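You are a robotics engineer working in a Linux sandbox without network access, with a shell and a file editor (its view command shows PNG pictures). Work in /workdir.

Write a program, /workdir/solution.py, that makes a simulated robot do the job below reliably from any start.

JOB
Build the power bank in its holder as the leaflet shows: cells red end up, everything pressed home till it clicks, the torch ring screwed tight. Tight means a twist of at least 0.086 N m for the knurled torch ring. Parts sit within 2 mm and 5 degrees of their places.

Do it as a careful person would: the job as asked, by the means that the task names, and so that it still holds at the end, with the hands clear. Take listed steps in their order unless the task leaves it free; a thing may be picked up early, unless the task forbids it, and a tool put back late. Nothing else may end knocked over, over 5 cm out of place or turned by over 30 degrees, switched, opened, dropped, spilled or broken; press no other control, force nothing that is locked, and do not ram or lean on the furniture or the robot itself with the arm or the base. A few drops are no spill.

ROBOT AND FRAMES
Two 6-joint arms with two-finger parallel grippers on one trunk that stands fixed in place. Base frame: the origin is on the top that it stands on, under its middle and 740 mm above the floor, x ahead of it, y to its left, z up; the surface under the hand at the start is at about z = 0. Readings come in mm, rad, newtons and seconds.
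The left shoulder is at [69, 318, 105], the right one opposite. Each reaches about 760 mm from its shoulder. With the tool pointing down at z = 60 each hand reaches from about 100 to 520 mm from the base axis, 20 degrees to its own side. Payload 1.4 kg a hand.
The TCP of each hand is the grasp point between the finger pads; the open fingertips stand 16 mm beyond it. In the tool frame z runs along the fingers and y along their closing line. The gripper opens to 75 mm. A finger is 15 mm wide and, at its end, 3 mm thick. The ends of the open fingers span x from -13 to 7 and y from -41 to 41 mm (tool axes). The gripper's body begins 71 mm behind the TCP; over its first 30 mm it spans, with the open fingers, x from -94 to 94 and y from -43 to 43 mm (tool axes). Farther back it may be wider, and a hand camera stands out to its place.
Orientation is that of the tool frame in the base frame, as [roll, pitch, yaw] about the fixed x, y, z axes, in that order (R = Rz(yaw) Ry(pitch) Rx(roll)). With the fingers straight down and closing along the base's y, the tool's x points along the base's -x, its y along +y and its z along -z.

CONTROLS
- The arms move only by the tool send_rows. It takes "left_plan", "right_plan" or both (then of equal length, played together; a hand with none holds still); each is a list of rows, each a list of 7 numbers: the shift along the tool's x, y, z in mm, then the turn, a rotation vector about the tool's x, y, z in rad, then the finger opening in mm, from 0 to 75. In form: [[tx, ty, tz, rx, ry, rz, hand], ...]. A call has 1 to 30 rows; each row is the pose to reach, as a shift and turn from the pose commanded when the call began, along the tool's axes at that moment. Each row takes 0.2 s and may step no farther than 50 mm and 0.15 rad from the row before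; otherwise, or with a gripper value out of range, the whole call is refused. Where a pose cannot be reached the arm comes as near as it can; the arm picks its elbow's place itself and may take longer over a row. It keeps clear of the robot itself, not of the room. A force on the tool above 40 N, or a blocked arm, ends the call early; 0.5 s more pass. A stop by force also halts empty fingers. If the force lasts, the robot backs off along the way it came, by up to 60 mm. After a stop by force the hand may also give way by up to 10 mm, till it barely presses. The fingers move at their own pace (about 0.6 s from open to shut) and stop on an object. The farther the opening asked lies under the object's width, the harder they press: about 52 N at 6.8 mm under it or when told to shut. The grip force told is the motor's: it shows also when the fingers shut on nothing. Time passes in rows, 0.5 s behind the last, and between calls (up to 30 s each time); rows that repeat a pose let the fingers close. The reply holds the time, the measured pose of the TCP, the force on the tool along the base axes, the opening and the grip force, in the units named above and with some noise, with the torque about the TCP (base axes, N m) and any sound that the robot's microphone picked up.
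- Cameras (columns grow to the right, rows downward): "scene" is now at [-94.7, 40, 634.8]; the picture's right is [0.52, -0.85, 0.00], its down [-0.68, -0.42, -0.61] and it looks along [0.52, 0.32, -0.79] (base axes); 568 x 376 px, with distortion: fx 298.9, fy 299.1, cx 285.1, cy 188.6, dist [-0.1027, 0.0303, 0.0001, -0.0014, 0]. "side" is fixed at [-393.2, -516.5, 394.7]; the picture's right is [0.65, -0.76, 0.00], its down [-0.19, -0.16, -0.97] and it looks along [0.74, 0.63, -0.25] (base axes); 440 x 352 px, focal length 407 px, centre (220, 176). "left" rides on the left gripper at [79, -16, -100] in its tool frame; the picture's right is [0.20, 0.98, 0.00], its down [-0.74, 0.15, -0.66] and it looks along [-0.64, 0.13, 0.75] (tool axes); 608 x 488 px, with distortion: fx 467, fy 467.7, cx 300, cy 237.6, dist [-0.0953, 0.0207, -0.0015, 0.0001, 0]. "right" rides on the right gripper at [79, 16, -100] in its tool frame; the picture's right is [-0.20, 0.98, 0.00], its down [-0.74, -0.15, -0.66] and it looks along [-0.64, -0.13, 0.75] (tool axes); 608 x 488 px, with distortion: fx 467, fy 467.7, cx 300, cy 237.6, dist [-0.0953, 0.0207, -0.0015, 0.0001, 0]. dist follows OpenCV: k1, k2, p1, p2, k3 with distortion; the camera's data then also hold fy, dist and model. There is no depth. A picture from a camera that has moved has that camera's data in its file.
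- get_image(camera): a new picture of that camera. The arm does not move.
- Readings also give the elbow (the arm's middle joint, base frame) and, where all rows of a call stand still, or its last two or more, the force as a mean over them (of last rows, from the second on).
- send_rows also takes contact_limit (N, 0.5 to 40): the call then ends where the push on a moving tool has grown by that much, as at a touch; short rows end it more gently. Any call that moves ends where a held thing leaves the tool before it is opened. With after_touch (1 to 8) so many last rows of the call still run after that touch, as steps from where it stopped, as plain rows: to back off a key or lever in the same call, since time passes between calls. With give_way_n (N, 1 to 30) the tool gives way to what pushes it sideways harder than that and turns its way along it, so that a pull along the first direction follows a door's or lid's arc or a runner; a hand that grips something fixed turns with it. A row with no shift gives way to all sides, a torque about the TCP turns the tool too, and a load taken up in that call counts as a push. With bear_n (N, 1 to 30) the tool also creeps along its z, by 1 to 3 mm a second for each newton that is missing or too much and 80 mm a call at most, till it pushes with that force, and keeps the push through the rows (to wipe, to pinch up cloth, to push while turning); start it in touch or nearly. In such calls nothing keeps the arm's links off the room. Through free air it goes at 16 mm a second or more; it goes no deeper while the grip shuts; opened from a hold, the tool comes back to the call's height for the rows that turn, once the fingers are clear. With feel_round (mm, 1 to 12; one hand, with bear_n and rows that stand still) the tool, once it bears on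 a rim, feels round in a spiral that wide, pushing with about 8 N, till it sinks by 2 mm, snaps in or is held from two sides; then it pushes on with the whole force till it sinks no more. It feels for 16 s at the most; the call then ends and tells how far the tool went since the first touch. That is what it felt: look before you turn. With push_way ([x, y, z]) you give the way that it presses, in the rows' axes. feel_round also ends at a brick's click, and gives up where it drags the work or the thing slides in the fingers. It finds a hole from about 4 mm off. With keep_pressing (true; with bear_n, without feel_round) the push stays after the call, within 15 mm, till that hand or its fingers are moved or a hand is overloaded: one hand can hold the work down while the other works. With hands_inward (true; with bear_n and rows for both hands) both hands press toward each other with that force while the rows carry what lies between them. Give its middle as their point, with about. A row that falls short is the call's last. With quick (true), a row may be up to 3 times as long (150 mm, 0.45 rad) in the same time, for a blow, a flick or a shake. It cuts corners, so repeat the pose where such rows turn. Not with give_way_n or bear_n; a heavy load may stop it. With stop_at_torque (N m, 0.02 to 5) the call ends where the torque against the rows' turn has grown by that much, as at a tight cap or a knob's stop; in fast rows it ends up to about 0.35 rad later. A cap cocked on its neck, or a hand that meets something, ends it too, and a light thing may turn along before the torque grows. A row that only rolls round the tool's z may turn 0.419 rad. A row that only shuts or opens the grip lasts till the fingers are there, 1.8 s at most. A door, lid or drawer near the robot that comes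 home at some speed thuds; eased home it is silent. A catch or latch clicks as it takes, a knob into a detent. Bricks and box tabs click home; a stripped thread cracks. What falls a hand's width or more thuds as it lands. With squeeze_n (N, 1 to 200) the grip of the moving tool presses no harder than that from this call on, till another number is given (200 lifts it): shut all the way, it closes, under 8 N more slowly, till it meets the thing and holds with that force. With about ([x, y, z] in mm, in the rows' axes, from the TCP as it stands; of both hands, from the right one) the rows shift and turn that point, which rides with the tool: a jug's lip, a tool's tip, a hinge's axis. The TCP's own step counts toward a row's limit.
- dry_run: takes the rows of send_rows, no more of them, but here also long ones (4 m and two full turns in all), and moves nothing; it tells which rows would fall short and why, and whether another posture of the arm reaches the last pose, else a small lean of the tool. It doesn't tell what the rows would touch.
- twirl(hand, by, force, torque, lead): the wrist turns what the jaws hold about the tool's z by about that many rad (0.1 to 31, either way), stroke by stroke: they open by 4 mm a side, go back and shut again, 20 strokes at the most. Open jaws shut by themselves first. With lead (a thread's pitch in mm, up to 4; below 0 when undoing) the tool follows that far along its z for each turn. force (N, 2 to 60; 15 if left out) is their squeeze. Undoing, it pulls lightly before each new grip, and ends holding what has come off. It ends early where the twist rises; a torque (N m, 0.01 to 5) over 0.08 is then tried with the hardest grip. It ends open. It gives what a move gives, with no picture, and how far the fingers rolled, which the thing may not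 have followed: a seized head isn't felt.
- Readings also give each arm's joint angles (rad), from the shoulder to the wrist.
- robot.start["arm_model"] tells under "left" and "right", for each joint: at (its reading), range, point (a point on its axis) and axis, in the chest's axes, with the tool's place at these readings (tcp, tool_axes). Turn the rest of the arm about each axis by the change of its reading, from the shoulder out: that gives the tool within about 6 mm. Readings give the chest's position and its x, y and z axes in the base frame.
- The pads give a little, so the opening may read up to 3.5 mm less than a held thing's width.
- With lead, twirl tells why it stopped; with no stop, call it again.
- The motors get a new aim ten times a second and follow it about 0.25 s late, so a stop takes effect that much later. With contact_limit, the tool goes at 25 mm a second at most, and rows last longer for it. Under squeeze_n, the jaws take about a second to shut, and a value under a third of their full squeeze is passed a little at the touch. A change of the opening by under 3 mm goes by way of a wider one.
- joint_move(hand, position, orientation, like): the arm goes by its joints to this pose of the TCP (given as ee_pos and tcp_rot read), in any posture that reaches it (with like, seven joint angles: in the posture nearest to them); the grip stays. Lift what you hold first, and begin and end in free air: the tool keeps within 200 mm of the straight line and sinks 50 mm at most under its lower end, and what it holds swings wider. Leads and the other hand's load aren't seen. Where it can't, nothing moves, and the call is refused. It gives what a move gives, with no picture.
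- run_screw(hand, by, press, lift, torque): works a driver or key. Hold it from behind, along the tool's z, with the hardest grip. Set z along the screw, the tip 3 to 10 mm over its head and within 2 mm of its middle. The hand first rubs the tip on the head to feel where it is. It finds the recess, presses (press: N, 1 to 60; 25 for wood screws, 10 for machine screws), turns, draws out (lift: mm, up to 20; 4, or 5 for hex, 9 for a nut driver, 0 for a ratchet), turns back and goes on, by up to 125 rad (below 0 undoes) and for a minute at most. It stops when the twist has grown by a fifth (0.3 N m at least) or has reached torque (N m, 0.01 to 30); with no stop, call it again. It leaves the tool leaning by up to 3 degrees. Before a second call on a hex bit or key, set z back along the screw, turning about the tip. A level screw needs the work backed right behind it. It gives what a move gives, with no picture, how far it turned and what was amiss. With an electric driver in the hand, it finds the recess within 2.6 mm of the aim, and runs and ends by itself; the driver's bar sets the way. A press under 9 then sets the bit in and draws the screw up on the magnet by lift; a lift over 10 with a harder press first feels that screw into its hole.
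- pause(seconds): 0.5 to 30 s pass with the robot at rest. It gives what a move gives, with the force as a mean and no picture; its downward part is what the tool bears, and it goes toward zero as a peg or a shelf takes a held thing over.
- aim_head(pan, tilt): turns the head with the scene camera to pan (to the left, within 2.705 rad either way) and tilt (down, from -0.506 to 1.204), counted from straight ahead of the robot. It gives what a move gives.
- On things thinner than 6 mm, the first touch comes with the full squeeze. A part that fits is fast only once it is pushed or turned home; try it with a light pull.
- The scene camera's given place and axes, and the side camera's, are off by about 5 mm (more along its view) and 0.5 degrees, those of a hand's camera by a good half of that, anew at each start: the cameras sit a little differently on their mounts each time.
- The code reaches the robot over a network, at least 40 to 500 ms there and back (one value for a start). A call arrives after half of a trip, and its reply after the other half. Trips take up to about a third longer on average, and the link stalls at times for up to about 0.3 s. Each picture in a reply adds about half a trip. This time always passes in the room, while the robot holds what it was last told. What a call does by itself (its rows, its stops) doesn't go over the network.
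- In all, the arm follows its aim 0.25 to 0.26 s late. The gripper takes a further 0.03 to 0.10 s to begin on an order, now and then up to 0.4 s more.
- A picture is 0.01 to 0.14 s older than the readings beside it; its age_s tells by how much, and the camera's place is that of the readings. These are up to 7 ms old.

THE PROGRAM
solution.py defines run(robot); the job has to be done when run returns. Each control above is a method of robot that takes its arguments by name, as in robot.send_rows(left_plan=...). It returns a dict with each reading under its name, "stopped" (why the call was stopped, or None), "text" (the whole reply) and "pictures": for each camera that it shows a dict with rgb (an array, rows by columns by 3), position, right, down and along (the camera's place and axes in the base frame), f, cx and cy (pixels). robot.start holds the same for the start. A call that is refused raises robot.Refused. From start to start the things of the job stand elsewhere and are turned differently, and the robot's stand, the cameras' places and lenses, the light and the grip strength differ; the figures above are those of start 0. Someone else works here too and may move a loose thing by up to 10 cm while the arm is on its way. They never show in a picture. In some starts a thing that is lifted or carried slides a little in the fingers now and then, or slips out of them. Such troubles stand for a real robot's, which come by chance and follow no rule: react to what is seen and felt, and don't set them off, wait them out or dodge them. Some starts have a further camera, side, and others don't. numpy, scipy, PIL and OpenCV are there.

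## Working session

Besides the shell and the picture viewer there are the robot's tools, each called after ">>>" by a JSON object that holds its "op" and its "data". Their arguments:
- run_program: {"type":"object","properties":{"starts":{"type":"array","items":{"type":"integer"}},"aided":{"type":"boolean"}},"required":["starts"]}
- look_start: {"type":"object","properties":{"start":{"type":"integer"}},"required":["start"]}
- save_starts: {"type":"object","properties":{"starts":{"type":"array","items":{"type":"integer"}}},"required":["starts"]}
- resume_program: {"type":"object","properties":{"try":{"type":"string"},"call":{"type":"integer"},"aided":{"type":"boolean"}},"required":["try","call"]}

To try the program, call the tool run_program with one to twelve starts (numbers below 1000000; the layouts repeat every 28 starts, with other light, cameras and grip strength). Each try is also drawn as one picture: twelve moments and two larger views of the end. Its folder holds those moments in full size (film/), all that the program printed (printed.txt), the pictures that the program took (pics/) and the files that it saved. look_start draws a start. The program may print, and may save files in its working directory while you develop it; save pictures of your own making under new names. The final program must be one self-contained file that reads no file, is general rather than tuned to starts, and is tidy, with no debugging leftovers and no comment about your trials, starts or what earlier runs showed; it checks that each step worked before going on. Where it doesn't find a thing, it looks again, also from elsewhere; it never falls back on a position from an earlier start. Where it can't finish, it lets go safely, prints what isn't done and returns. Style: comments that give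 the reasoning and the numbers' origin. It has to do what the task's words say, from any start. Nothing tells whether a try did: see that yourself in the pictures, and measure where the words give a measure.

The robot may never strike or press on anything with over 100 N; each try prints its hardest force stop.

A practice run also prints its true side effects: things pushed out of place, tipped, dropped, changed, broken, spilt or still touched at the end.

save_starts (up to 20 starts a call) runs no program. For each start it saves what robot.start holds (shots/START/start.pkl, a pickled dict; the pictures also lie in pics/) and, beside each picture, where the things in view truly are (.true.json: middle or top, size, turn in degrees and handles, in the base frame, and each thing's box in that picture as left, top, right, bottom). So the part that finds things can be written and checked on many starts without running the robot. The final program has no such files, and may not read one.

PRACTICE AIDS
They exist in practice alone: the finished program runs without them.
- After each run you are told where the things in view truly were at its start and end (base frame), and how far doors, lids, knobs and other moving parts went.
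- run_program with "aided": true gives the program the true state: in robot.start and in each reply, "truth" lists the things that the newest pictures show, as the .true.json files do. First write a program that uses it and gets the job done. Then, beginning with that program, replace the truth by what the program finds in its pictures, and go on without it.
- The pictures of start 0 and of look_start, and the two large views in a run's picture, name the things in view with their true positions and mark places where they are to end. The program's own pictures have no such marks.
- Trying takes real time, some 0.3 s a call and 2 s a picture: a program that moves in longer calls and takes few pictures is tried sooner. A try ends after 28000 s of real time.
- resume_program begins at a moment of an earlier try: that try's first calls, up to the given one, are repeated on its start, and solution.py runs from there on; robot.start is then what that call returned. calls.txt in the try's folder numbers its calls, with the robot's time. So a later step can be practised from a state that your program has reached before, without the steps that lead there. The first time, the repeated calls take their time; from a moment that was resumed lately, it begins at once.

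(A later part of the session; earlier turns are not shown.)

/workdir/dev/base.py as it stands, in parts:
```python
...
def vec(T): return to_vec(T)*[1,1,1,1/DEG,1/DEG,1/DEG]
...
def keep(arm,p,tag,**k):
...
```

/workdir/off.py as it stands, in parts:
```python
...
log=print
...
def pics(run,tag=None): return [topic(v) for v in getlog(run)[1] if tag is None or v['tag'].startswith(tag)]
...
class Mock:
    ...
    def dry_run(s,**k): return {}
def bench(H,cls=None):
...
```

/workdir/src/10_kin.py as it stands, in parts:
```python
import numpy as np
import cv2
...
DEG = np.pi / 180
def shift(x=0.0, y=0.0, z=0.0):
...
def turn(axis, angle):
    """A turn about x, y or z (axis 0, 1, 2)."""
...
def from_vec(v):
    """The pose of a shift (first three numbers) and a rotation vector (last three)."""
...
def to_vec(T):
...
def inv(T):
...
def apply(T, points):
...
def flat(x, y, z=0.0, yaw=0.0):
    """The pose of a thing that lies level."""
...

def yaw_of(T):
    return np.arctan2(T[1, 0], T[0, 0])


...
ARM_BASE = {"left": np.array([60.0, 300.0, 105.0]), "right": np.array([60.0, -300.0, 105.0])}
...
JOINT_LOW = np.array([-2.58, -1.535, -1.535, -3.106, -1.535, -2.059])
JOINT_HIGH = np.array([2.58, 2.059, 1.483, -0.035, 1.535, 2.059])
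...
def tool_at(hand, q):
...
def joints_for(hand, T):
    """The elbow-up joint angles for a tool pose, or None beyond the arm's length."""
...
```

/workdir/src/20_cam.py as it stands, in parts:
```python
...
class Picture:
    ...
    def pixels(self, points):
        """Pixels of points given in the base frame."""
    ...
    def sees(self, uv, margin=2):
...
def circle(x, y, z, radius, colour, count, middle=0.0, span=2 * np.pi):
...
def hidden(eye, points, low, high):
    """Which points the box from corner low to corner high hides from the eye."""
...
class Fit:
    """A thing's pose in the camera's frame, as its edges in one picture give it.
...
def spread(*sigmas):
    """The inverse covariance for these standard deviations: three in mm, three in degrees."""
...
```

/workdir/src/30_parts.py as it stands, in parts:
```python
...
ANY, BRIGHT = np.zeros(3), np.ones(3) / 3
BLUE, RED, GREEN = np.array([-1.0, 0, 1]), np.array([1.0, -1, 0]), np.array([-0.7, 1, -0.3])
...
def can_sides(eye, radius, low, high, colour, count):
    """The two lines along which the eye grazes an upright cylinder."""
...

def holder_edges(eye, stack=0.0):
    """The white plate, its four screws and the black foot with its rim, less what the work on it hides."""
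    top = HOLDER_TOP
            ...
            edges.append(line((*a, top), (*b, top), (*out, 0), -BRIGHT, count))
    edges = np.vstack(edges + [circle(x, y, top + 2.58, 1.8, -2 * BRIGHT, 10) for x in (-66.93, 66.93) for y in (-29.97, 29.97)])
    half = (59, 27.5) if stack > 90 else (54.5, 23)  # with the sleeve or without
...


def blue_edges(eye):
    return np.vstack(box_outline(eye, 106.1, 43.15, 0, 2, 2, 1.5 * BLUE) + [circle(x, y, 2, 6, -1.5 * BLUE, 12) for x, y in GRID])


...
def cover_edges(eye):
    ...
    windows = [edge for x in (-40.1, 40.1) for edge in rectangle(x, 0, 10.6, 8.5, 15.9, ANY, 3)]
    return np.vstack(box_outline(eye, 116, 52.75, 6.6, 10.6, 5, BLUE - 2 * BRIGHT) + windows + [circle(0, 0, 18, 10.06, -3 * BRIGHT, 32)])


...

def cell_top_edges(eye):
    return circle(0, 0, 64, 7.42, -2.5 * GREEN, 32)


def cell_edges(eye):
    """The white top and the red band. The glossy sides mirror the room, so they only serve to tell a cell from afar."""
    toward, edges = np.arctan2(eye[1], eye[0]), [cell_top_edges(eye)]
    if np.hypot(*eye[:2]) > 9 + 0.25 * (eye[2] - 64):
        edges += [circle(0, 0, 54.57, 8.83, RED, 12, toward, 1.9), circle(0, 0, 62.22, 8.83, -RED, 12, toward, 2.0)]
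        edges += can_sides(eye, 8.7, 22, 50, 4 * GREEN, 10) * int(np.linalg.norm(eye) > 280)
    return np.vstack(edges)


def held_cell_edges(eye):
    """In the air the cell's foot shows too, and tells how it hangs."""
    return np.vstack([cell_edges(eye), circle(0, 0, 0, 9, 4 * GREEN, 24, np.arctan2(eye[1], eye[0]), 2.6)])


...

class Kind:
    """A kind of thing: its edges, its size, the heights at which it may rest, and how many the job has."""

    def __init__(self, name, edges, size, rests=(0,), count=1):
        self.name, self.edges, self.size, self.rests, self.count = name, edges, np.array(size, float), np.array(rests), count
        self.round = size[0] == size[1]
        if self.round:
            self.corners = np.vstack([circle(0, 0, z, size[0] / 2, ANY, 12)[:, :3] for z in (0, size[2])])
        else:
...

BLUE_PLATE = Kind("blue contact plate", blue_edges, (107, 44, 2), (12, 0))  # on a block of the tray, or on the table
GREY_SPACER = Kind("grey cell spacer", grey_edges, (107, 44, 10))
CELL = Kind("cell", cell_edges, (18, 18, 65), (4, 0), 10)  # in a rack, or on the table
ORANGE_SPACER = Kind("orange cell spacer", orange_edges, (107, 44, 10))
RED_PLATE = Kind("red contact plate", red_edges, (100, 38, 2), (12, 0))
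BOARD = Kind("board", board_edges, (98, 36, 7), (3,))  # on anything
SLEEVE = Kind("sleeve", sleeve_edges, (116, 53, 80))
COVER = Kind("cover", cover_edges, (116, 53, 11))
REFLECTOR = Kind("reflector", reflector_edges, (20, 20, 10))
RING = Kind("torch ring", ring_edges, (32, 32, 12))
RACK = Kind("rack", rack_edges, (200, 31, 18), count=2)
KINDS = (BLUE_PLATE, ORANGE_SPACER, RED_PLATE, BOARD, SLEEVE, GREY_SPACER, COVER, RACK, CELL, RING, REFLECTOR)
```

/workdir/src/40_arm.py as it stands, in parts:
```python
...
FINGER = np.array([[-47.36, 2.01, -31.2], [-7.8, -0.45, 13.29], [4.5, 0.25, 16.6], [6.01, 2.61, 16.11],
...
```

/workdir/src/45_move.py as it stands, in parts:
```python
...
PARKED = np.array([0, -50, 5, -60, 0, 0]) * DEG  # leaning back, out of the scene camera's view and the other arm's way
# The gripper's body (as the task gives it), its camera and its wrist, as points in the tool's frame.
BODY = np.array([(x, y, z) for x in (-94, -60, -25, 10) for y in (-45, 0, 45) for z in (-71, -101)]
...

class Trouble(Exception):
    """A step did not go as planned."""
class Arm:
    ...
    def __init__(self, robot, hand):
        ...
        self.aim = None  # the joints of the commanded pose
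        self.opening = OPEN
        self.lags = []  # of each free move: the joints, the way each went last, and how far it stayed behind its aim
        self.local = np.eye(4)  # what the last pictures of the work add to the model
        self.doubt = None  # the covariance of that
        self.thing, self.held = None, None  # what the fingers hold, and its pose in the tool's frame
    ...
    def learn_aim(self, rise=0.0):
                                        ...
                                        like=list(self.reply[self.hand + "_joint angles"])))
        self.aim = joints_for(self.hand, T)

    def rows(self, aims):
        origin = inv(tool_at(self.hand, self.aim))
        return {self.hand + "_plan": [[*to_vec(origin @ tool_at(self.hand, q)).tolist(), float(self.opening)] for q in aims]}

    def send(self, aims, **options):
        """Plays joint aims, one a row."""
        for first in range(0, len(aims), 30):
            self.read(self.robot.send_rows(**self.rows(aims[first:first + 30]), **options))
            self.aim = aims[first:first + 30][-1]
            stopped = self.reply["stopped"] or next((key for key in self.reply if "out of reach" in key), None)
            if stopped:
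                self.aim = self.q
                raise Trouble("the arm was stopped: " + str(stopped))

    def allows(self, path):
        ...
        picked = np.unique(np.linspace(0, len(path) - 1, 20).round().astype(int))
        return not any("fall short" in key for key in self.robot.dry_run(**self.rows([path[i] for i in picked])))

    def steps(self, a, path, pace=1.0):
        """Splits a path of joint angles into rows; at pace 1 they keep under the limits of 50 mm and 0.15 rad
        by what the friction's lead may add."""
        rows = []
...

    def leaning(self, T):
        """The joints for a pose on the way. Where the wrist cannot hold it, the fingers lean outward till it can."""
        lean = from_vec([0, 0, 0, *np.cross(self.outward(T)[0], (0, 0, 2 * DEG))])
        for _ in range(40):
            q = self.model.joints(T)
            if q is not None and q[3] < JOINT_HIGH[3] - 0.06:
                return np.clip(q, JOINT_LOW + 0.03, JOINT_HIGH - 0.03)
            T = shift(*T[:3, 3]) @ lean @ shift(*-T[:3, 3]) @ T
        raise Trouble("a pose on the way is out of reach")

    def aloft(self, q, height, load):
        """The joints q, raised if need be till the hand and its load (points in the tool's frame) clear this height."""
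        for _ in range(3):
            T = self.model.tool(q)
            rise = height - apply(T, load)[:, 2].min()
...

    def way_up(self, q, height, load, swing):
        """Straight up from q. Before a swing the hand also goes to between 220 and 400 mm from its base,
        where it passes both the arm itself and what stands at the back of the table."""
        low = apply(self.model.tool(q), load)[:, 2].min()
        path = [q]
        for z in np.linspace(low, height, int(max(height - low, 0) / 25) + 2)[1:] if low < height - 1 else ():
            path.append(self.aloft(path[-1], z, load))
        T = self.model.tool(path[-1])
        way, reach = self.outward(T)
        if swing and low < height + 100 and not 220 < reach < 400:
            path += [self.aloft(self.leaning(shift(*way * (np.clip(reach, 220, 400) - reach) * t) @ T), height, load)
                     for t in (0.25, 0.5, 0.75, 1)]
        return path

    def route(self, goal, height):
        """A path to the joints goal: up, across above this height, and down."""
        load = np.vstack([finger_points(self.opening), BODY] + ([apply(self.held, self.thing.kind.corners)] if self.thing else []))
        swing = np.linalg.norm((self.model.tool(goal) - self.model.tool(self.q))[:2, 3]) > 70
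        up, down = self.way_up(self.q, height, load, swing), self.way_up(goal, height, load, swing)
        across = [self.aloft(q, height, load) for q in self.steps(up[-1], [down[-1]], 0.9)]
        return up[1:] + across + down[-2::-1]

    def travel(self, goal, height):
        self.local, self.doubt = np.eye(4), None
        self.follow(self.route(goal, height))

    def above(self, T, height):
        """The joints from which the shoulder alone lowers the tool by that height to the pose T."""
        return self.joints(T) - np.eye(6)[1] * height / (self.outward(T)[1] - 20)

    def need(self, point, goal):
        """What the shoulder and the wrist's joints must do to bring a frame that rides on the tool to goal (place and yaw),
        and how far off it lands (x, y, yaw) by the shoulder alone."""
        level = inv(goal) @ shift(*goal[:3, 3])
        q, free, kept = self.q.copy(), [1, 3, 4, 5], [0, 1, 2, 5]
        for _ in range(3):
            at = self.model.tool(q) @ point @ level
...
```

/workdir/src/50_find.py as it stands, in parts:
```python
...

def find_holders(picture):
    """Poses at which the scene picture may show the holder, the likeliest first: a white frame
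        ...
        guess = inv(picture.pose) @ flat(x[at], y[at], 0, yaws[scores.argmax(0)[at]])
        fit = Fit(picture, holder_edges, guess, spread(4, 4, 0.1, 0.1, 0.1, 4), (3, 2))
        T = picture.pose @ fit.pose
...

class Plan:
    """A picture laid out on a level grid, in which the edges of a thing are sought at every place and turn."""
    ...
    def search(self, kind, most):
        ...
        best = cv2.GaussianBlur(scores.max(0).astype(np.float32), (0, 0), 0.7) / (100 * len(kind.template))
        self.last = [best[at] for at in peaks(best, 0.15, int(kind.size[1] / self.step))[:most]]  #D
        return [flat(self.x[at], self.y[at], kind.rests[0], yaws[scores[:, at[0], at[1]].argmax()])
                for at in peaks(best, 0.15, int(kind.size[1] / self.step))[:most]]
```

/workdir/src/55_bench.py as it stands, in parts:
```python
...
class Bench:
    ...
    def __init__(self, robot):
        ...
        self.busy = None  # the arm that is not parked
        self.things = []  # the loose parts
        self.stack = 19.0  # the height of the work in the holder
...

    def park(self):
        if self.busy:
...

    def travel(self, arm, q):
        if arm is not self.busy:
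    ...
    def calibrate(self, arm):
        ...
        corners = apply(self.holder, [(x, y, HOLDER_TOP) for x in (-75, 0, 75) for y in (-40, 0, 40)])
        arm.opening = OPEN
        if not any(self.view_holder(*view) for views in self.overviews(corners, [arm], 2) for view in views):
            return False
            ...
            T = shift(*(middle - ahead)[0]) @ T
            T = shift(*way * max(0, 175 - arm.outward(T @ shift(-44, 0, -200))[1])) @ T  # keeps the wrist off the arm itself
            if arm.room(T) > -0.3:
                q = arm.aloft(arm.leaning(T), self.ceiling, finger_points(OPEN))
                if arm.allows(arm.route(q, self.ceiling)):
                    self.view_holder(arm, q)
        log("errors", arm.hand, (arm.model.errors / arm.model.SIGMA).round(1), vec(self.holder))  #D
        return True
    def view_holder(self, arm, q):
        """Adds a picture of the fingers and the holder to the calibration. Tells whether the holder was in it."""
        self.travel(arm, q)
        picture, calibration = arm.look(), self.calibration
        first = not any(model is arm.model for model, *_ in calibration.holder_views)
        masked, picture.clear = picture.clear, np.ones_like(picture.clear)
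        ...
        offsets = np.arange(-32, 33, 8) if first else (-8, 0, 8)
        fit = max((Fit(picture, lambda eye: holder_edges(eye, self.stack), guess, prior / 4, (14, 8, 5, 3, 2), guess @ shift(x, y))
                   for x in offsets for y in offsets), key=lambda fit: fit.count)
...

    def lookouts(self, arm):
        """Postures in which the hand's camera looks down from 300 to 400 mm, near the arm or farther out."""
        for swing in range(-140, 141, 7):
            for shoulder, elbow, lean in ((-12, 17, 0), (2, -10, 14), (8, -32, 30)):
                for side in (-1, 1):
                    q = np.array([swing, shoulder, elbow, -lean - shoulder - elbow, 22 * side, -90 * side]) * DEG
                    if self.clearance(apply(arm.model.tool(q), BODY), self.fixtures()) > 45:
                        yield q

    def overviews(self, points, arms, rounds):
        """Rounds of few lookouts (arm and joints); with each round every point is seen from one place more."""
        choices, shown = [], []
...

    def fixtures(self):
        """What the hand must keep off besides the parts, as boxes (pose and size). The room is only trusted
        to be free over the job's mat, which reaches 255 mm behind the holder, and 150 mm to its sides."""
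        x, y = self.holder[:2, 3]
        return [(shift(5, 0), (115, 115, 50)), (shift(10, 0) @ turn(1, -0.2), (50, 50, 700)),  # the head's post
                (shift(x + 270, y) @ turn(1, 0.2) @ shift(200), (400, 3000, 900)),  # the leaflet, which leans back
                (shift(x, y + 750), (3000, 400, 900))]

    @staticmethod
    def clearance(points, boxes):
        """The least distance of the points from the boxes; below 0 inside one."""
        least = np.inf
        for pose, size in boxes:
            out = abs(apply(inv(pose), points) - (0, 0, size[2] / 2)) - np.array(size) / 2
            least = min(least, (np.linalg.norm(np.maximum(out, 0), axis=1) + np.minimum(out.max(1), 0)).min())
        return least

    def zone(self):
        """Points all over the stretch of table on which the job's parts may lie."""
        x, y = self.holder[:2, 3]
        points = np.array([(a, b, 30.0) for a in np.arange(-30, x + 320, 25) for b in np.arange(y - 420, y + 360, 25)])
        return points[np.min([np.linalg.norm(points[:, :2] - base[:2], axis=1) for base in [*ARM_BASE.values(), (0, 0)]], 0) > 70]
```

View /workdir/v/a.png

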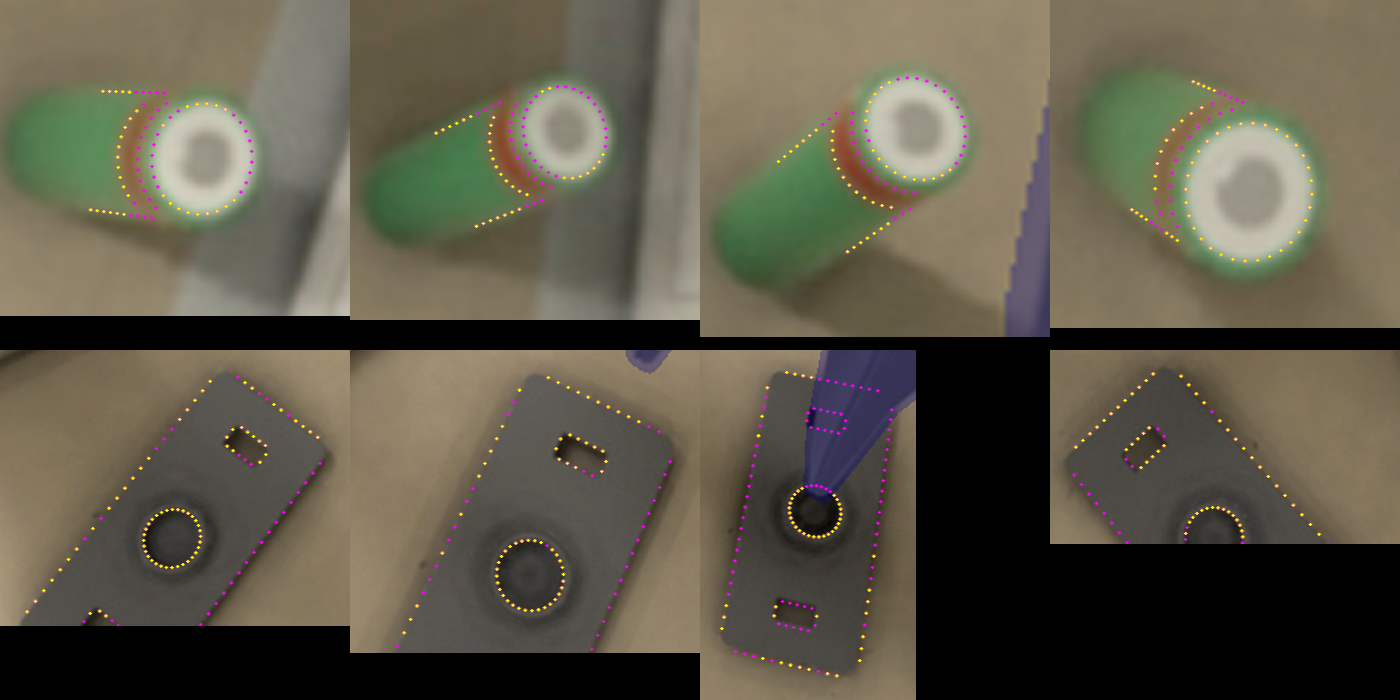

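```bash
cd /workdir && python3 - <<'E'
def sub(f,a,b):
    s=open(f).read();assert s.count(a)==1,(f,a,s.count(a));open(f,'w').write(s.replace(a,b))
open('ed.py','w').write('''def sub(f,a,b):
    import glob
    f=glob.glob('/workdir/src/'+f+'*')[0] if f.isdigit() else f
    s=open(f).read();assert s.count(a)==1,(f,a,s.count(a));open(f,'w').write(s.replace(a,b))
def cut(f,a,z,b):
    """replace from a up to (not including) z; z None = end of file"""
    import glob
    f=glob.glob('/workdir/src/'+f+'*')[0] if f.isdigit() else f
    s=open(f).read();assert s.count(a)==1,(f,a,s.count(a));i=s.index(a);j=len(s) if z is None else s.index(z,i+1);open(f,'w').write(s[:i]+b+s[j:])
''')
from ed import *
sub('30','5, BLUE - 2 * BRIGHT) + windows','5, ANY) + windows')
cut('30','def cell_top_edges','def held_cell_edges','''def cell_top_edges(eye):
    """The white disc in its thin green rim, whose colour is lost from afar."""
    return circle(0, 0, 64, 7.42, -2.5 * GREEN + BRIGHT * (np.linalg.norm(eye) > 280), 32)


def cell_edges(eye):
    """The top and the red band. The glossy sides mirror the room, so they only serve to tell a cell from afar."""
    toward, edges = np.arctan2(eye[1], eye[0]), [cell_top_edges(eye)]
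    if np.hypot(*eye[:2]) > 9 + 0.25 * (eye[2] - 64):
        edges.append(circle(0, 0, 54.57, 8.83, RED, 12, toward, 1.9))
        edges += can_sides(eye, 8.7, 20, 40, 4 * GREEN, 10) if np.linalg.norm(eye) > 280 else [circle(0, 0, 62.22, 8.83, -RED, 12, toward, 2)]
    return np.vstack(edges)


''')
sub('30','''def holder_edges(eye, stack=0.0):
    """The white plate, its four screws and the black foot with its rim, less what the work on it hides."""''','''def holder_edges(eye):
    """The white plate, its four screws and the black foot with its rim."""''')
cut('30','    edges = np.vstack(edges + [circle(x, y, top + 2.58','\n\ndef blue_edges','''    return np.vstack(edges + [circle(x, y, top + 2.58, 1.8, -2 * BRIGHT, 10) for x in (-66.93, 66.93) for y in (-29.97, 29.97)])
''')
cut('30','class Kind:','        self.round =','''class Kind:
    """A kind of thing: its edges, its size, how high over its underside the fingertips take it,
    the heights at which it may rest, and how many of it the job has."""

    def __init__(self, name, edges, size, tip=None, rests=(0,), count=1):
        self.name, self.edges, self.size = name, edges, np.array(size, float)
        self.tip, self.rests, self.count = tip, rests, count
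''')
for a,b in(('(107, 44, 2), (12','(107, 44, 2), -2, (12'),('grey_edges, (107, 44, 10))','grey_edges, (107, 44, 10), 5)'),('65), (4, 0)','65), 58, (4, 0)'),('orange_edges, (107, 44, 10))','orange_edges, (107, 44, 10), 2.5)'),('38, 2), (12','38, 2), -2, (12'),('36, 7), (3,)','36, 7), 1.5, (3,)'),('53, 80))','53, 80), 35)'),('53, 11))','53, 11), 4.5)'),('20, 10))','20, 10), 4.5)'),('32, 12))','32, 12), 3.5)')): sub('30',a,b)

cut('45',"# The gripper's body",'class Trouble','''WRIST = shift(-44, 0, -240)  # the end of the forearm, in the tool's frame
# The gripper's body (as the task gives it), its camera and its wrist, as points in the tool's frame.
BODY = np.array([(x, y, z) for x in range(-94, 12, 21) for y in range(-44, 45, 22) for z in (-71, -101)]
                + [(x, y, z) for x, z in ((45, -100), (70, -95), (94, -86), (105, -105), (75, -135)) for y in range(-42, 43, 21)]
                + [(-44 + 42 * np.cos(a), 42 * np.sin(a), z) for a in np.arange(8) * np.pi / 4 for z in (-140, -190)])


@functools.lru_cache(maxsize=None)
def finger_points(opening):
    outline = np.vstack([FINGER, FINGER[:2] + [(0, 14, 0), (0, 4, 0)], FINGER_ROOT])
    pairs = ((1, 0), (7, 6), (7, 3), (2, 4), (3, 4), (4, 5), (5, 10))
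    points = np.vstack([np.linspace(outline[a], outline[b], 6) for a, b in pairs]) + (0, opening / 2, 0)
    return np.vstack([points, points * (1, -1, 1)])


''')
sub('10','import numpy as np','import functools\nimport itertools\n\nimport numpy as np')
cut('45','    def rows(self','    def send(','''    def rows(self, aims):
        origin, rows, last = inv(tool_at(self.hand, self.aim)), [], np.zeros(3)
        for q in aims:
            v = to_vec(origin @ tool_at(self.hand, q))
            beyond = v[3:] * (1 - 2 * np.pi / max(np.linalg.norm(v[3:]), 1e-9))  # the same turn, counted past a half turn
            last = v[3:] if np.linalg.norm(last) < 2 else min(v[3:], beyond, key=lambda w: np.linalg.norm(w - last))
            rows.append([*v[:3].tolist(), *last.tolist(), float(self.opening)])
        return {self.hand + "_plan": rows}

''')
sub('45','''                self.aim = self.q
''','''                self.aim, self.astray = self.q, True
''')
sub('45','''        self.opening = OPEN
''','''        self.astray = True  # whether the commanded pose is only roughly known, as after a stop
        self.opening = OPEN
''')
sub('45','self.aim = joints_for(self.hand, T)','self.aim, self.astray = joints_for(self.hand, T), False')
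sub('45','self.doubt = None  # the covariance of that','self.sure = None  # the inverse covariance of that')
cut('45','    def leaning(','    def aloft','''    def leaning(self, T):
        """The joints for a pose on the way. Where the arm cannot hold it, the fingers lean outward till it can,
        while the wrist keeps its distance from the arm's base."""
        way = self.outward(T @ WRIST)[0]
        lean = from_vec([0, 0, 0, *np.cross(way, (0, 0, 2 * DEG))])
        for _ in range(40):
            q = self.model.joints(T)
            if q is not None and np.minimum(q - JOINT_LOW, JOINT_HIGH - q)[1:4].min() > 0.05:
                return np.clip(q, JOINT_LOW + 0.03, JOINT_HIGH - 0.03)
            T = shift(*T[:3, 3]) @ lean @ shift(*-T[:3, 3]) @ T
            T = shift(*way * np.clip(170 - self.outward(T @ WRIST)[1], 0, 12)) @ T
        raise Trouble("a pose on the way is out of reach")

''')
cut('45','    def way_up(','    def above(','''    def way_up(self, q, height, load, swing):
        """Straight up from q. Before a swing the hand also comes within 400 mm of its base,
        where it passes what stands at the back of the table."""
        low = apply(self.model.tool(q), load)[:, 2].min()
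        path = [q]
        for z in np.linspace(low, height, int(max(height - low, 0) / 22) + 2)[1:] if low < height - 1 else ():
            path.append(self.aloft(path[-1], z, load))
        path += path[-1:] * 2 * (len(path) > 1)  # the arm trails its aim, and would cut the corner
        T = self.model.tool(path[-1])
        way, reach = self.outward(T)
        if swing and low < height + 100 and reach > 400:
            path += [self.aloft(self.leaning(shift(*way * (400 - reach) * t) @ T), height, load) for t in (0.5, 1)]
        return path

    def route(self, goal, height, start=None):
        """A path to the joints goal: up, across above this height, and down."""
        start = self.q if start is None else start
        load = np.vstack([finger_points(self.opening), BODY] + ([apply(self.held, self.thing.kind.corners)] if self.thing else []))
        swing = np.linalg.norm((self.model.tool(goal) - self.model.tool(start))[:2, 3]) > 80
        up, down = self.way_up(start, height, load, swing), self.way_up(goal, height, load, swing)
        across = [self.aloft(q, height, load) for q in self.steps(up[-1], [down[-1]], 0.9)]
        return up[1:] + across + down[-2::-1]

    def travel(self, goal, height):
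        """Goes to the joints goal; where the robot itself is in the way, by way of a place straight ahead of the arm."""
        self.local, self.sure = np.eye(4), None
        path = self.route(goal, height)
        if not self.allows(path):
            ends = [self.aloft(q, height + 70, TIP[None, :3, 3]) for q in (self.q, goal)]
            ends = [np.r_[np.clip(q[0], -0.7, 0.7), q[1:]] for q in ends]
            path = self.route(ends[0], height) + self.route(ends[1], height, ends[0]) + self.route(goal, height, ends[1])
            if not self.allows(path):
                raise Trouble("the robot itself is in the way")
        self.follow(path)

''')
sub('45','''        return not any("fall short" in key for key in self.robot.dry_run(**self.rows([path[i] for i in picked])))
''','''        try:
            return not any("fall short" in key for key in self.robot.dry_run(**self.rows([path[i] for i in picked])))
        except self.robot.Refused:
            return False
''')

sub('50','class Plan:','class TopView:')
sub('50','''        self.last = [best[at] for at in peaks(best, 0.15, int(kind.size[1] / self.step))[:most]]  #D
''','')
open('src/50_find.py','a').write('''

class Thing:
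    """A thing on the table. merit says how surely it is one, weight how well its pose is known."""

    def __init__(self, kind, pose, merit=1.0, weight=0.0):
        self.kind, self.pose, self.merit, self.weight = kind, pose, merit, weight
        self.tries = 0  # how often it was gone for in vain

    @property
    def box(self):
        return self.pose, self.kind.size


def leeway(kind, height=2.0):
    """How far a thing's pose may be from a guess at it. Only the board is likely to lean on something."""
    return spread(8, 8, 6, 6, 6, 4) if kind is BOARD else spread(5, 5, height, 1, 1, 3)


def sightings(picture, kinds):
    """The things of these kinds in a hand's picture. Other things that look alike fit by up to 0.6 of their edges."""
    views = {False: TopView(picture, 2.0), True: TopView(picture, 1.0)}
    for kind in kinds:
        for T in views[kind.round].search(kind, kind.count + 3):
            eye = picture.pose[:3, 3]
            guesses = [shift(*(T[:3, 3] - eye) * (z - T[2, 3]) / (T[2, 3] - eye[2])) @ T for z in kind.rests]
            fit = max((Fit(picture, kind.edges, inv(picture.pose) @ U, leeway(kind), (5, 3, 2) if kind.round else (10, 6, 3, 2))
                       for U in guesses), key=lambda fit: fit.count)
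            whole = fit.count / len(kind.edges(inv(fit.pose)[:3, 3]))
            if fit.share > 0.62 and whole > 0.45:
                yield Thing(kind, picture.pose @ fit.pose, (2 * fit.share + whole) / 3, whole ** 2 / np.linalg.norm(fit.pose[:3, 3]))
''')

cut('55','        self.things = []','    def park','''        self.things = []  # the loose parts and the racks
        self.blocks = []  # the tray's blocks, as boxes
        self.built = []  # the parts in the holder, with their poses in its frame

    @property
    def holder(self):
        return self.calibration.holder

    @property
    def stack(self):
        """The height of the work in the holder, with 7 mm for the pins, sockets or neck on its top part."""
        return max([19.0] + [thing.pose[2, 3] + thing.kind.size[2] + 7 for thing in self.built])

    @property
    def ceiling(self):
        """The height above which the hand and its load may cross: the tallest part, the sleeve, stands 80 high."""
        return max(95.0, self.stack + 12)

    def work_edges(self, eye):
        """The edges of the holder and of the large parts in it, less what they hide of each other."""
        owners = [(None, holder_edges(eye))]
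        for thing in self.built:
            if thing.kind in (GREY_SPACER, ORANGE_SPACER, SLEEVE, COVER):
                edges, R = thing.kind.edges(apply(inv(thing.pose), eye)), thing.pose[:3, :3]
                owners.append((thing, np.c_[apply(thing.pose, edges[:, :3]), edges[:, 3:6] @ R.T, edges[:, 6:9] @ R.T, edges[:, 9:]]))
        return np.vstack([edges[~self.behind(eye, edges[:, :3], [thing.box for thing in self.built if thing is not owner])]
                          for owner, edges in owners])

    @staticmethod
    def behind(eye, points, boxes):
        """Which points these boxes hide from the eye."""
        found = np.zeros(len(points), bool)
        for pose, size in boxes:
            found |= hidden(apply(inv(pose), eye), apply(inv(pose), points), np.multiply(size, (-0.5, -0.5, 0)), np.multiply(size, (0.5, 0.5, 1)))
        return found

''')
cut('55','    def travel(','    def find_holder','''    def use(self, arm):
        """One arm works at a time."""
        if arm is not self.busy:
            self.park()
        self.busy = arm

    def travel(self, arm, q):
        self.use(arm)
        arm.travel(q, self.ceiling)

    def visit(self, arm, q):
        """A picture from the posture q, or None if the robot itself is in the way."""
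        self.use(arm)
        arm.opening = OPEN
        path = arm.route(q, self.ceiling)
        if not arm.allows(path):
            return None
        arm.local, arm.sure = np.eye(4), None
        arm.follow(path)
        return arm.look()

''')
sub('55','''                q = arm.aloft(arm.leaning(T), self.ceiling, finger_points(OPEN))
                if arm.allows(arm.route(q, self.ceiling)):
                    self.view_holder(arm, q)
''','''                self.view_holder(arm, arm.aloft(arm.leaning(T), self.ceiling, finger_points(OPEN)))
''')
sub('55','''        arm.opening = OPEN
        if not any(''','''        if not any(''')
sub('55','''        self.travel(arm, q)
        picture, calibration = arm.look(), self.calibration
''','''        picture, calibration = self.visit(arm, q), self.calibration
        if picture is None:
            return False
''')
sub('55','lambda eye: holder_edges(eye, self.stack), guess','holder_edges, guess')
sub('55','T @ shift(-44, 0, -200)','T @ WRIST')
cut('55','    def lookouts(','    def overviews','''    def lookouts(self, arm):
        """Postures in which the hand's camera looks down from 300 to 400 mm, near the arm or farther out.
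        Toward the middle the head's post ends the swing."""
        inward = -1 if arm.hand == "left" else 1
        postures = ((-12, 17, 0, 22), (-12, 17, 0, 0), (2, -10, 14, 22), (8, -32, 30, 22))
        for swing, (shoulder, elbow, lean, roll), side in itertools.product(range(-119, 78, 7), postures, (-1, 1)):
            q = np.array([inward * swing, shoulder, elbow, -lean - shoulder - elbow, roll * side, -90 * side]) * DEG
            if (roll or swing > 60) and self.clearance(apply(arm.model.tool(q), BODY), self.fixtures()) > 45:
                yield q

''')
cut('55','    def fixtures(',None,'''    def fixtures(self):
        """What stands in the room, as boxes (pose and size; round if as long as wide): the head's post, which leans back,
        the arms' bases, the leaflet on its stand behind the holder, and the nearest that the walls were seen to come."""
        x, y = self.holder[:2, 3]
        return [(shift(5, 0), (115, 115, 50)), (shift(10, 0) @ turn(1, -0.2), (70, 70, 700)),
                *[(shift(*base[:2]), (100, 100, 140)) for base in ARM_BASE.values()],
                (shift(x + 270, y + 35) @ turn(1, 0.2) @ shift(200), (400, 490, 900)),
                (shift(x + 620, y), (400, 3000, 900)), (shift(x, y + 750), (3000, 400, 900))]

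    def holder_boxes(self):
        return [(self.holder, (150, 80, 15)), (self.holder, (117, 54, self.stack))]

    def obstacles(self, *ignored):
        return self.fixtures() + self.holder_boxes() + self.blocks + [thing.box for thing in self.things if thing not in ignored]

    @staticmethod
    def clearance(points, boxes):
        """The least distance of the points from the boxes; below 0 inside one."""
        least = np.inf
        for pose, size in boxes:
            out = abs(apply(inv(pose), points) - (0, 0, size[2] / 2))
            out = np.c_[np.hypot(*out.T[:2]), out[:, 2]] - np.array(size[1:]) / 2 if size[0] == size[1] else out - np.array(size) / 2
            least = min(least, (np.linalg.norm(np.maximum(out, 0), axis=1) + np.minimum(out.max(1), 0)).min())
        return least

    def zone(self):
        """Points all over the stretch of table on which the job's parts may lie."""
        x, y = self.holder[:2, 3]
        points = np.array([(a, b, 30.0) for a in np.arange(-20, x + 330, 25) for b in np.arange(y - 420, y + 360, 25)])
        return points[np.min([np.linalg.norm(points[:, :2] - base[:2], axis=1) for base in [*ARM_BASE.values(), (0, 0)]], 0) > 70]

    def wanted(self, kind):
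        return kind.count - sum(thing.kind is kind for thing in self.built)

    def known(self, kind):
        return [thing for thing in self.things if thing.kind is kind]

    def note(self, picture):
        """Brings the list of things up to date with a picture, and gives those that it shows."""
        shown = []
        for new in sorted(sightings(picture, [kind for kind in KINDS if self.wanted(kind)]), key=lambda thing: -thing.merit):
            if self.clearance([new.pose[:3, 3] * (1, 1, 0) + (0, 0, 7)], self.fixtures() + self.holder_boxes()) < 0:
                continue  # the work itself, or a drawing on the leaflet
            same = [thing for thing in self.known(new.kind) if apart(thing.pose, new.pose) < 16 + new.kind.size[0] / 6]
            old = min(same, key=lambda thing: apart(thing.pose, new.pose), default=None)
            if old is None:
                self.things.append(new)
            elif old not in shown and new.weight > 0.5 * old.weight:
                old.pose, old.weight, old.merit = new.pose, new.weight, max(old.merit, new.merit)
            shown.append(old or new)
        for thing in [thing for thing in self.things if thing not in shown and thing.kind is not RACK]:
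            top = apply(thing.pose, thing.kind.corners[thing.kind.corners[:, 2] > 0] * (1.3, 1.3, 1))
            clear = picture.sees(picture.pixels(top), 15) & ~self.behind(picture.pose[:3, 3], top, self.obstacles(thing))
            if clear.all() and 60 < apply(inv(picture.pose), top)[:, 2].mean() < 270:
                self.things.remove(thing)  # it would be in plain view, so it is gone
        for kind in KINDS:  # of two rivals the one stays that is clearly the better, or else the one just seen
            if kind is not CELL:
                for thing in sorted(self.known(kind), key=lambda thing: -thing.merit - 0.1 * (thing in shown))[kind.count:]:
                    self.things.remove(thing)
        return [thing for thing in shown if thing in self.things]

    def survey(self, points, rounds, enough):
        """Looks over these points of the table, round by round, till enough() says so."""
        for views in self.overviews(points, self.arms, rounds):
            for view in views:
                picture = self.visit(*view)
                if picture:
                    self.note(picture)
                    keep(view[0], picture, "survey")  #D
            if enough():
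                break

    def take_stock(self):
        self.survey(self.zone(), 2, lambda: all(len(self.known(kind)) >= kind.count for kind in KINDS))
        # The tray's three blocks stand in a row, 74 mm apart, with the contact plates on the first two.
        for blue, red in itertools.product(self.known(BLUE_PLATE), self.known(RED_PLATE)):
            if abs(apart(blue.pose, red.pose) - 74) < 12:
                side = np.sign((inv(blue.pose) @ red.pose)[1, 3])
                self.blocks = [(flat(*apply(blue.pose, (0, 148 * side, 0))[:2], 0, yaw_of(red.pose)), (44, 24, 12))]

    def search(self, kind, near):
        """Looks for a thing that is missing: first round the place where it last was, then everywhere."""
        zone = self.zone()
        for points, rounds in ((zone[np.linalg.norm((zone - near[:3, 3])[:, :2], axis=1) < 125], 2), (zone, 3)):
            if len(points) and not self.known(kind):
                self.survey(points, rounds, lambda: self.known(kind))

    def fix(self, arm, picture):
        """Corrects the arm's pose by a picture of the work."""
        prior = self.calibration.prior(arm.model, arm.q)[1] / 4 if arm.sure is None else arm.sure
        guess = inv(picture.pose) @ self.holder
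        fit = max((Fit(picture, self.work_edges, guess, prior, reaches) for reaches in ((4, 3, 2), (10, 6, 4, 3, 2))), key=lambda fit: fit.count)
        keep(arm, picture, "fix", fit=fit.pose, built=[(t.kind.name, t.pose) for t in self.built])  #D
        log(" fix", round(fit.share, 2), fit.count, vec(inv(guess) @ fit.pose), "sd", np.sqrt(np.diag(np.linalg.inv(fit.info + prior)))[:3])  #D
        if fit.share > 0.5 and fit.count > 20:
            if arm.sure is None:
                self.calibration.holder_views.append((arm.model, arm.q, fit))
                self.calibration.solve(1)
            arm.local = self.holder @ inv(arm.model.tool(arm.q) @ arm.model.mount @ fit.pose)
            arm.sure = np.linalg.inv(np.linalg.inv(prior + fit.info) + self.calibration.expect(arm.model, arm.q)[2])
            picture.pose = arm.pose @ arm.model.mount
''')
sub('10','def yaw_of(T)','''def apart(T, U):
    """The level distance between two poses."""
    return np.linalg.norm((T - U)[:2, 3])


def yaw_of(T)''')
sub('45','np.linalg.norm((self.model.tool(goal) - self.model.tool(start))[:2, 3]) > 80','apart(self.model.tool(goal), self.model.tool(start)) > 80')
E
cat > t15.py <<'E'
from off import *
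import sys
for run in sys.argv[1:]:
    P=pics(run,'survey');b=bench(P[0].v['holder'])
    for p in P:
        if p.v['first']: b.note(p)
    print(run,len(b.known(CELL)),' '.join(f"{t.kind.name[:4]}({t.pose[0,3]:.0f},{t.pose[1,3]:.0f},{t.pose[2,3]:.0f}){t.merit*100:.0f}" for k in KINDS for t in b.known(k)))
    pickle.dump((b.holder,[(t.kind.name,t.pose) for t in b.things]),open(f'v/things_{run}.pkl','wb'))
E
(python3 t15.py 020_start24 021_start44 020_start1 & python3 t15.py 021_start33 021_start55 021_start30; wait); grep -E "===|snap|check" runs/018_start0/log.txt | cut -c1-120 | tail -22
```

```text
021_start33 10 blue(360,654,15)100 oran(398,237,-2)100 red (434,650,16)100 boar(518,715,5)85 slee(509,119,-3)93 grey(145,714,5)93 cove(426,477,2)98 rack(319,180,-1)78 rack(246,169,-2)88 cell(416,353,4)100 cell(252,255,4)98 cell(321,139,5)100 cell(317,179,5)100 cell(200,234,1)100 cell(107,121,4)100 cell(248,209,6)100 cell(393,71,4)100 cell(317,221,6)75 cell(127,297,2)91 torc(527,402,-1)97 refl(391,129,-4)89
021_start55 10 blue(386,64,10)100 oran(442,-375,-1)100 red (460,66,11)100 boar(191,101,-1)89 slee(551,-399,-7)90 grey(177,-120,-0)90 cove(450,-116,4)95 rack(254,-301,-1)85 rack(339,-335,-3)76 cell(255,-258,2)100 cell(253,-217,6)100 cell(252,-295,1)95 cell(253,-340,1)94 cell(347,-206,3)100 cell(346,-372,-2)100 cell(350,-416,1)100 cell(339,-331,4)100 cell(335,-292,3)100 cell(180,-468,4)100 torc(438,-226,-3)100 refl(129,-387,0)91
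021_start30 10 blue(311,577,17)99 oran(389,343,0)100 red (389,592,16)100 boar(187,479,2)90 slee(589,42,2)95 grey(87,541,2)97 cove(221,319,-1)86 rack(309,137,-1)88 rack(153,113,-4)79 cell(316,55,4)100 cell(441,106,6)100 cell(351,2,5)100 cell(310,97,5)100 cell(307,136,6)100 cell(152,112,6)95 cell(168,76,5)100 cell(123,189,6)100 cell(137,152,5)97 cell(446,314,5)100 torc(404,185,-4)100 refl(196,-50,-3)91
020_start24 10 blue(378,605,14)100 oran(426,314,1)100 red (454,600,14)100 boar(197,539,9)82 slee(448,126,-2)90 grey(161,525,3)73 cove(617,91,1)89 rack(335,207,-1)82 rack(259,342,-2)74 cell(457,447,6)100 cell(253,421,5)100 cell(258,382,6)100 cell(340,126,5)100 cell(337,208,6)100 cell(338,166,5)100 cell(546,246,6)98 cell(260,343,6)100 cell(140,209,4)100 cell(263,302,5)98 torc(532,392,-1)99 refl(177,355,-1)95
021_start44 10 blue(272,553,12)97 oran(344,199,0)100 red (345,572,14)98 boar(453,667,1)78 slee(543,11,-4)100 grey(113,482,-0)94 cove(355,365,0)82 rack(263,70,-2)92 rack(182,130,-2)83 cell(438,356,5)100 cell(475,79,4)100 cell(179,170,7)100 cell(262,108,3)100 cell(260,70,5)100 cell(84,82,4)100 cell(178,210,7)100 cell(39,120,4)98 cell(-7,221,-0)88 cell(256,31,5)100 torc(443,257,-2)100 refl(177,-19,-1)83
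020_start1 10 blue(359,142,11)99 oran(426,-230,0)100 red (433,143,13)99 boar(192,37,2)97 slee(614,-377,-1)97 grey(154,176,4)93 cove(453,-29,-0)100 rack(268,-254,-2)79 cell(267,-255,5)100 cell(262,-213,5)100 cell(186,-295,3)100 cell(195,-210,5)97 cell(199,-170,5)100 cell(275,-294,4)97 cell(190,-253,5)95 cell(281,-334,4)95 cell(372,-140,5)100 cell(352,-346,3)100 torc(463,-131,-3)100 refl(250,-415,-3)91
check orange 0.97 [ -0.64   4.24  79.72 -14.28   6.69  -0.4 ] [('orange', [309.0, 330.0, 87.0], -91.0, 16)]
check red 0.86 [-1.52 -1.22 90.47  8.5   5.29 -0.51] [('red co', [316.0, 329.0, 91.0], -90.0, 10)]
check red 0.91 [ 2.74  4.52 85.05 -4.38  5.   -2.41] [('red co', [310.0, 333.0, 86.0], -93.0, 6)]
=== board
check board 0.31 [-0.03  0.66 87.79 -1.31 13.19  1.3 ] []
=== sleeve
   # 441 send_rows {'heard': 'snap'}
check sleeve 0.95 [-2.95  0.35 15.85  0.2   1.73 -0.06] []
=== cover
   # 470 send_rows {'heard': 'snap'}
check cover 0.72 [-2.6  -1.09 91.06  0.13  0.39 -0.13] []
=== reflector
check reflector 0.54 [-2.47 -0.91 98.34 -2.09 -0.57 -0.04] []
check reflector 0.71 [ -2.59  -1.24 100.25  -0.44   2.84  -0.05] []
=== ring
```

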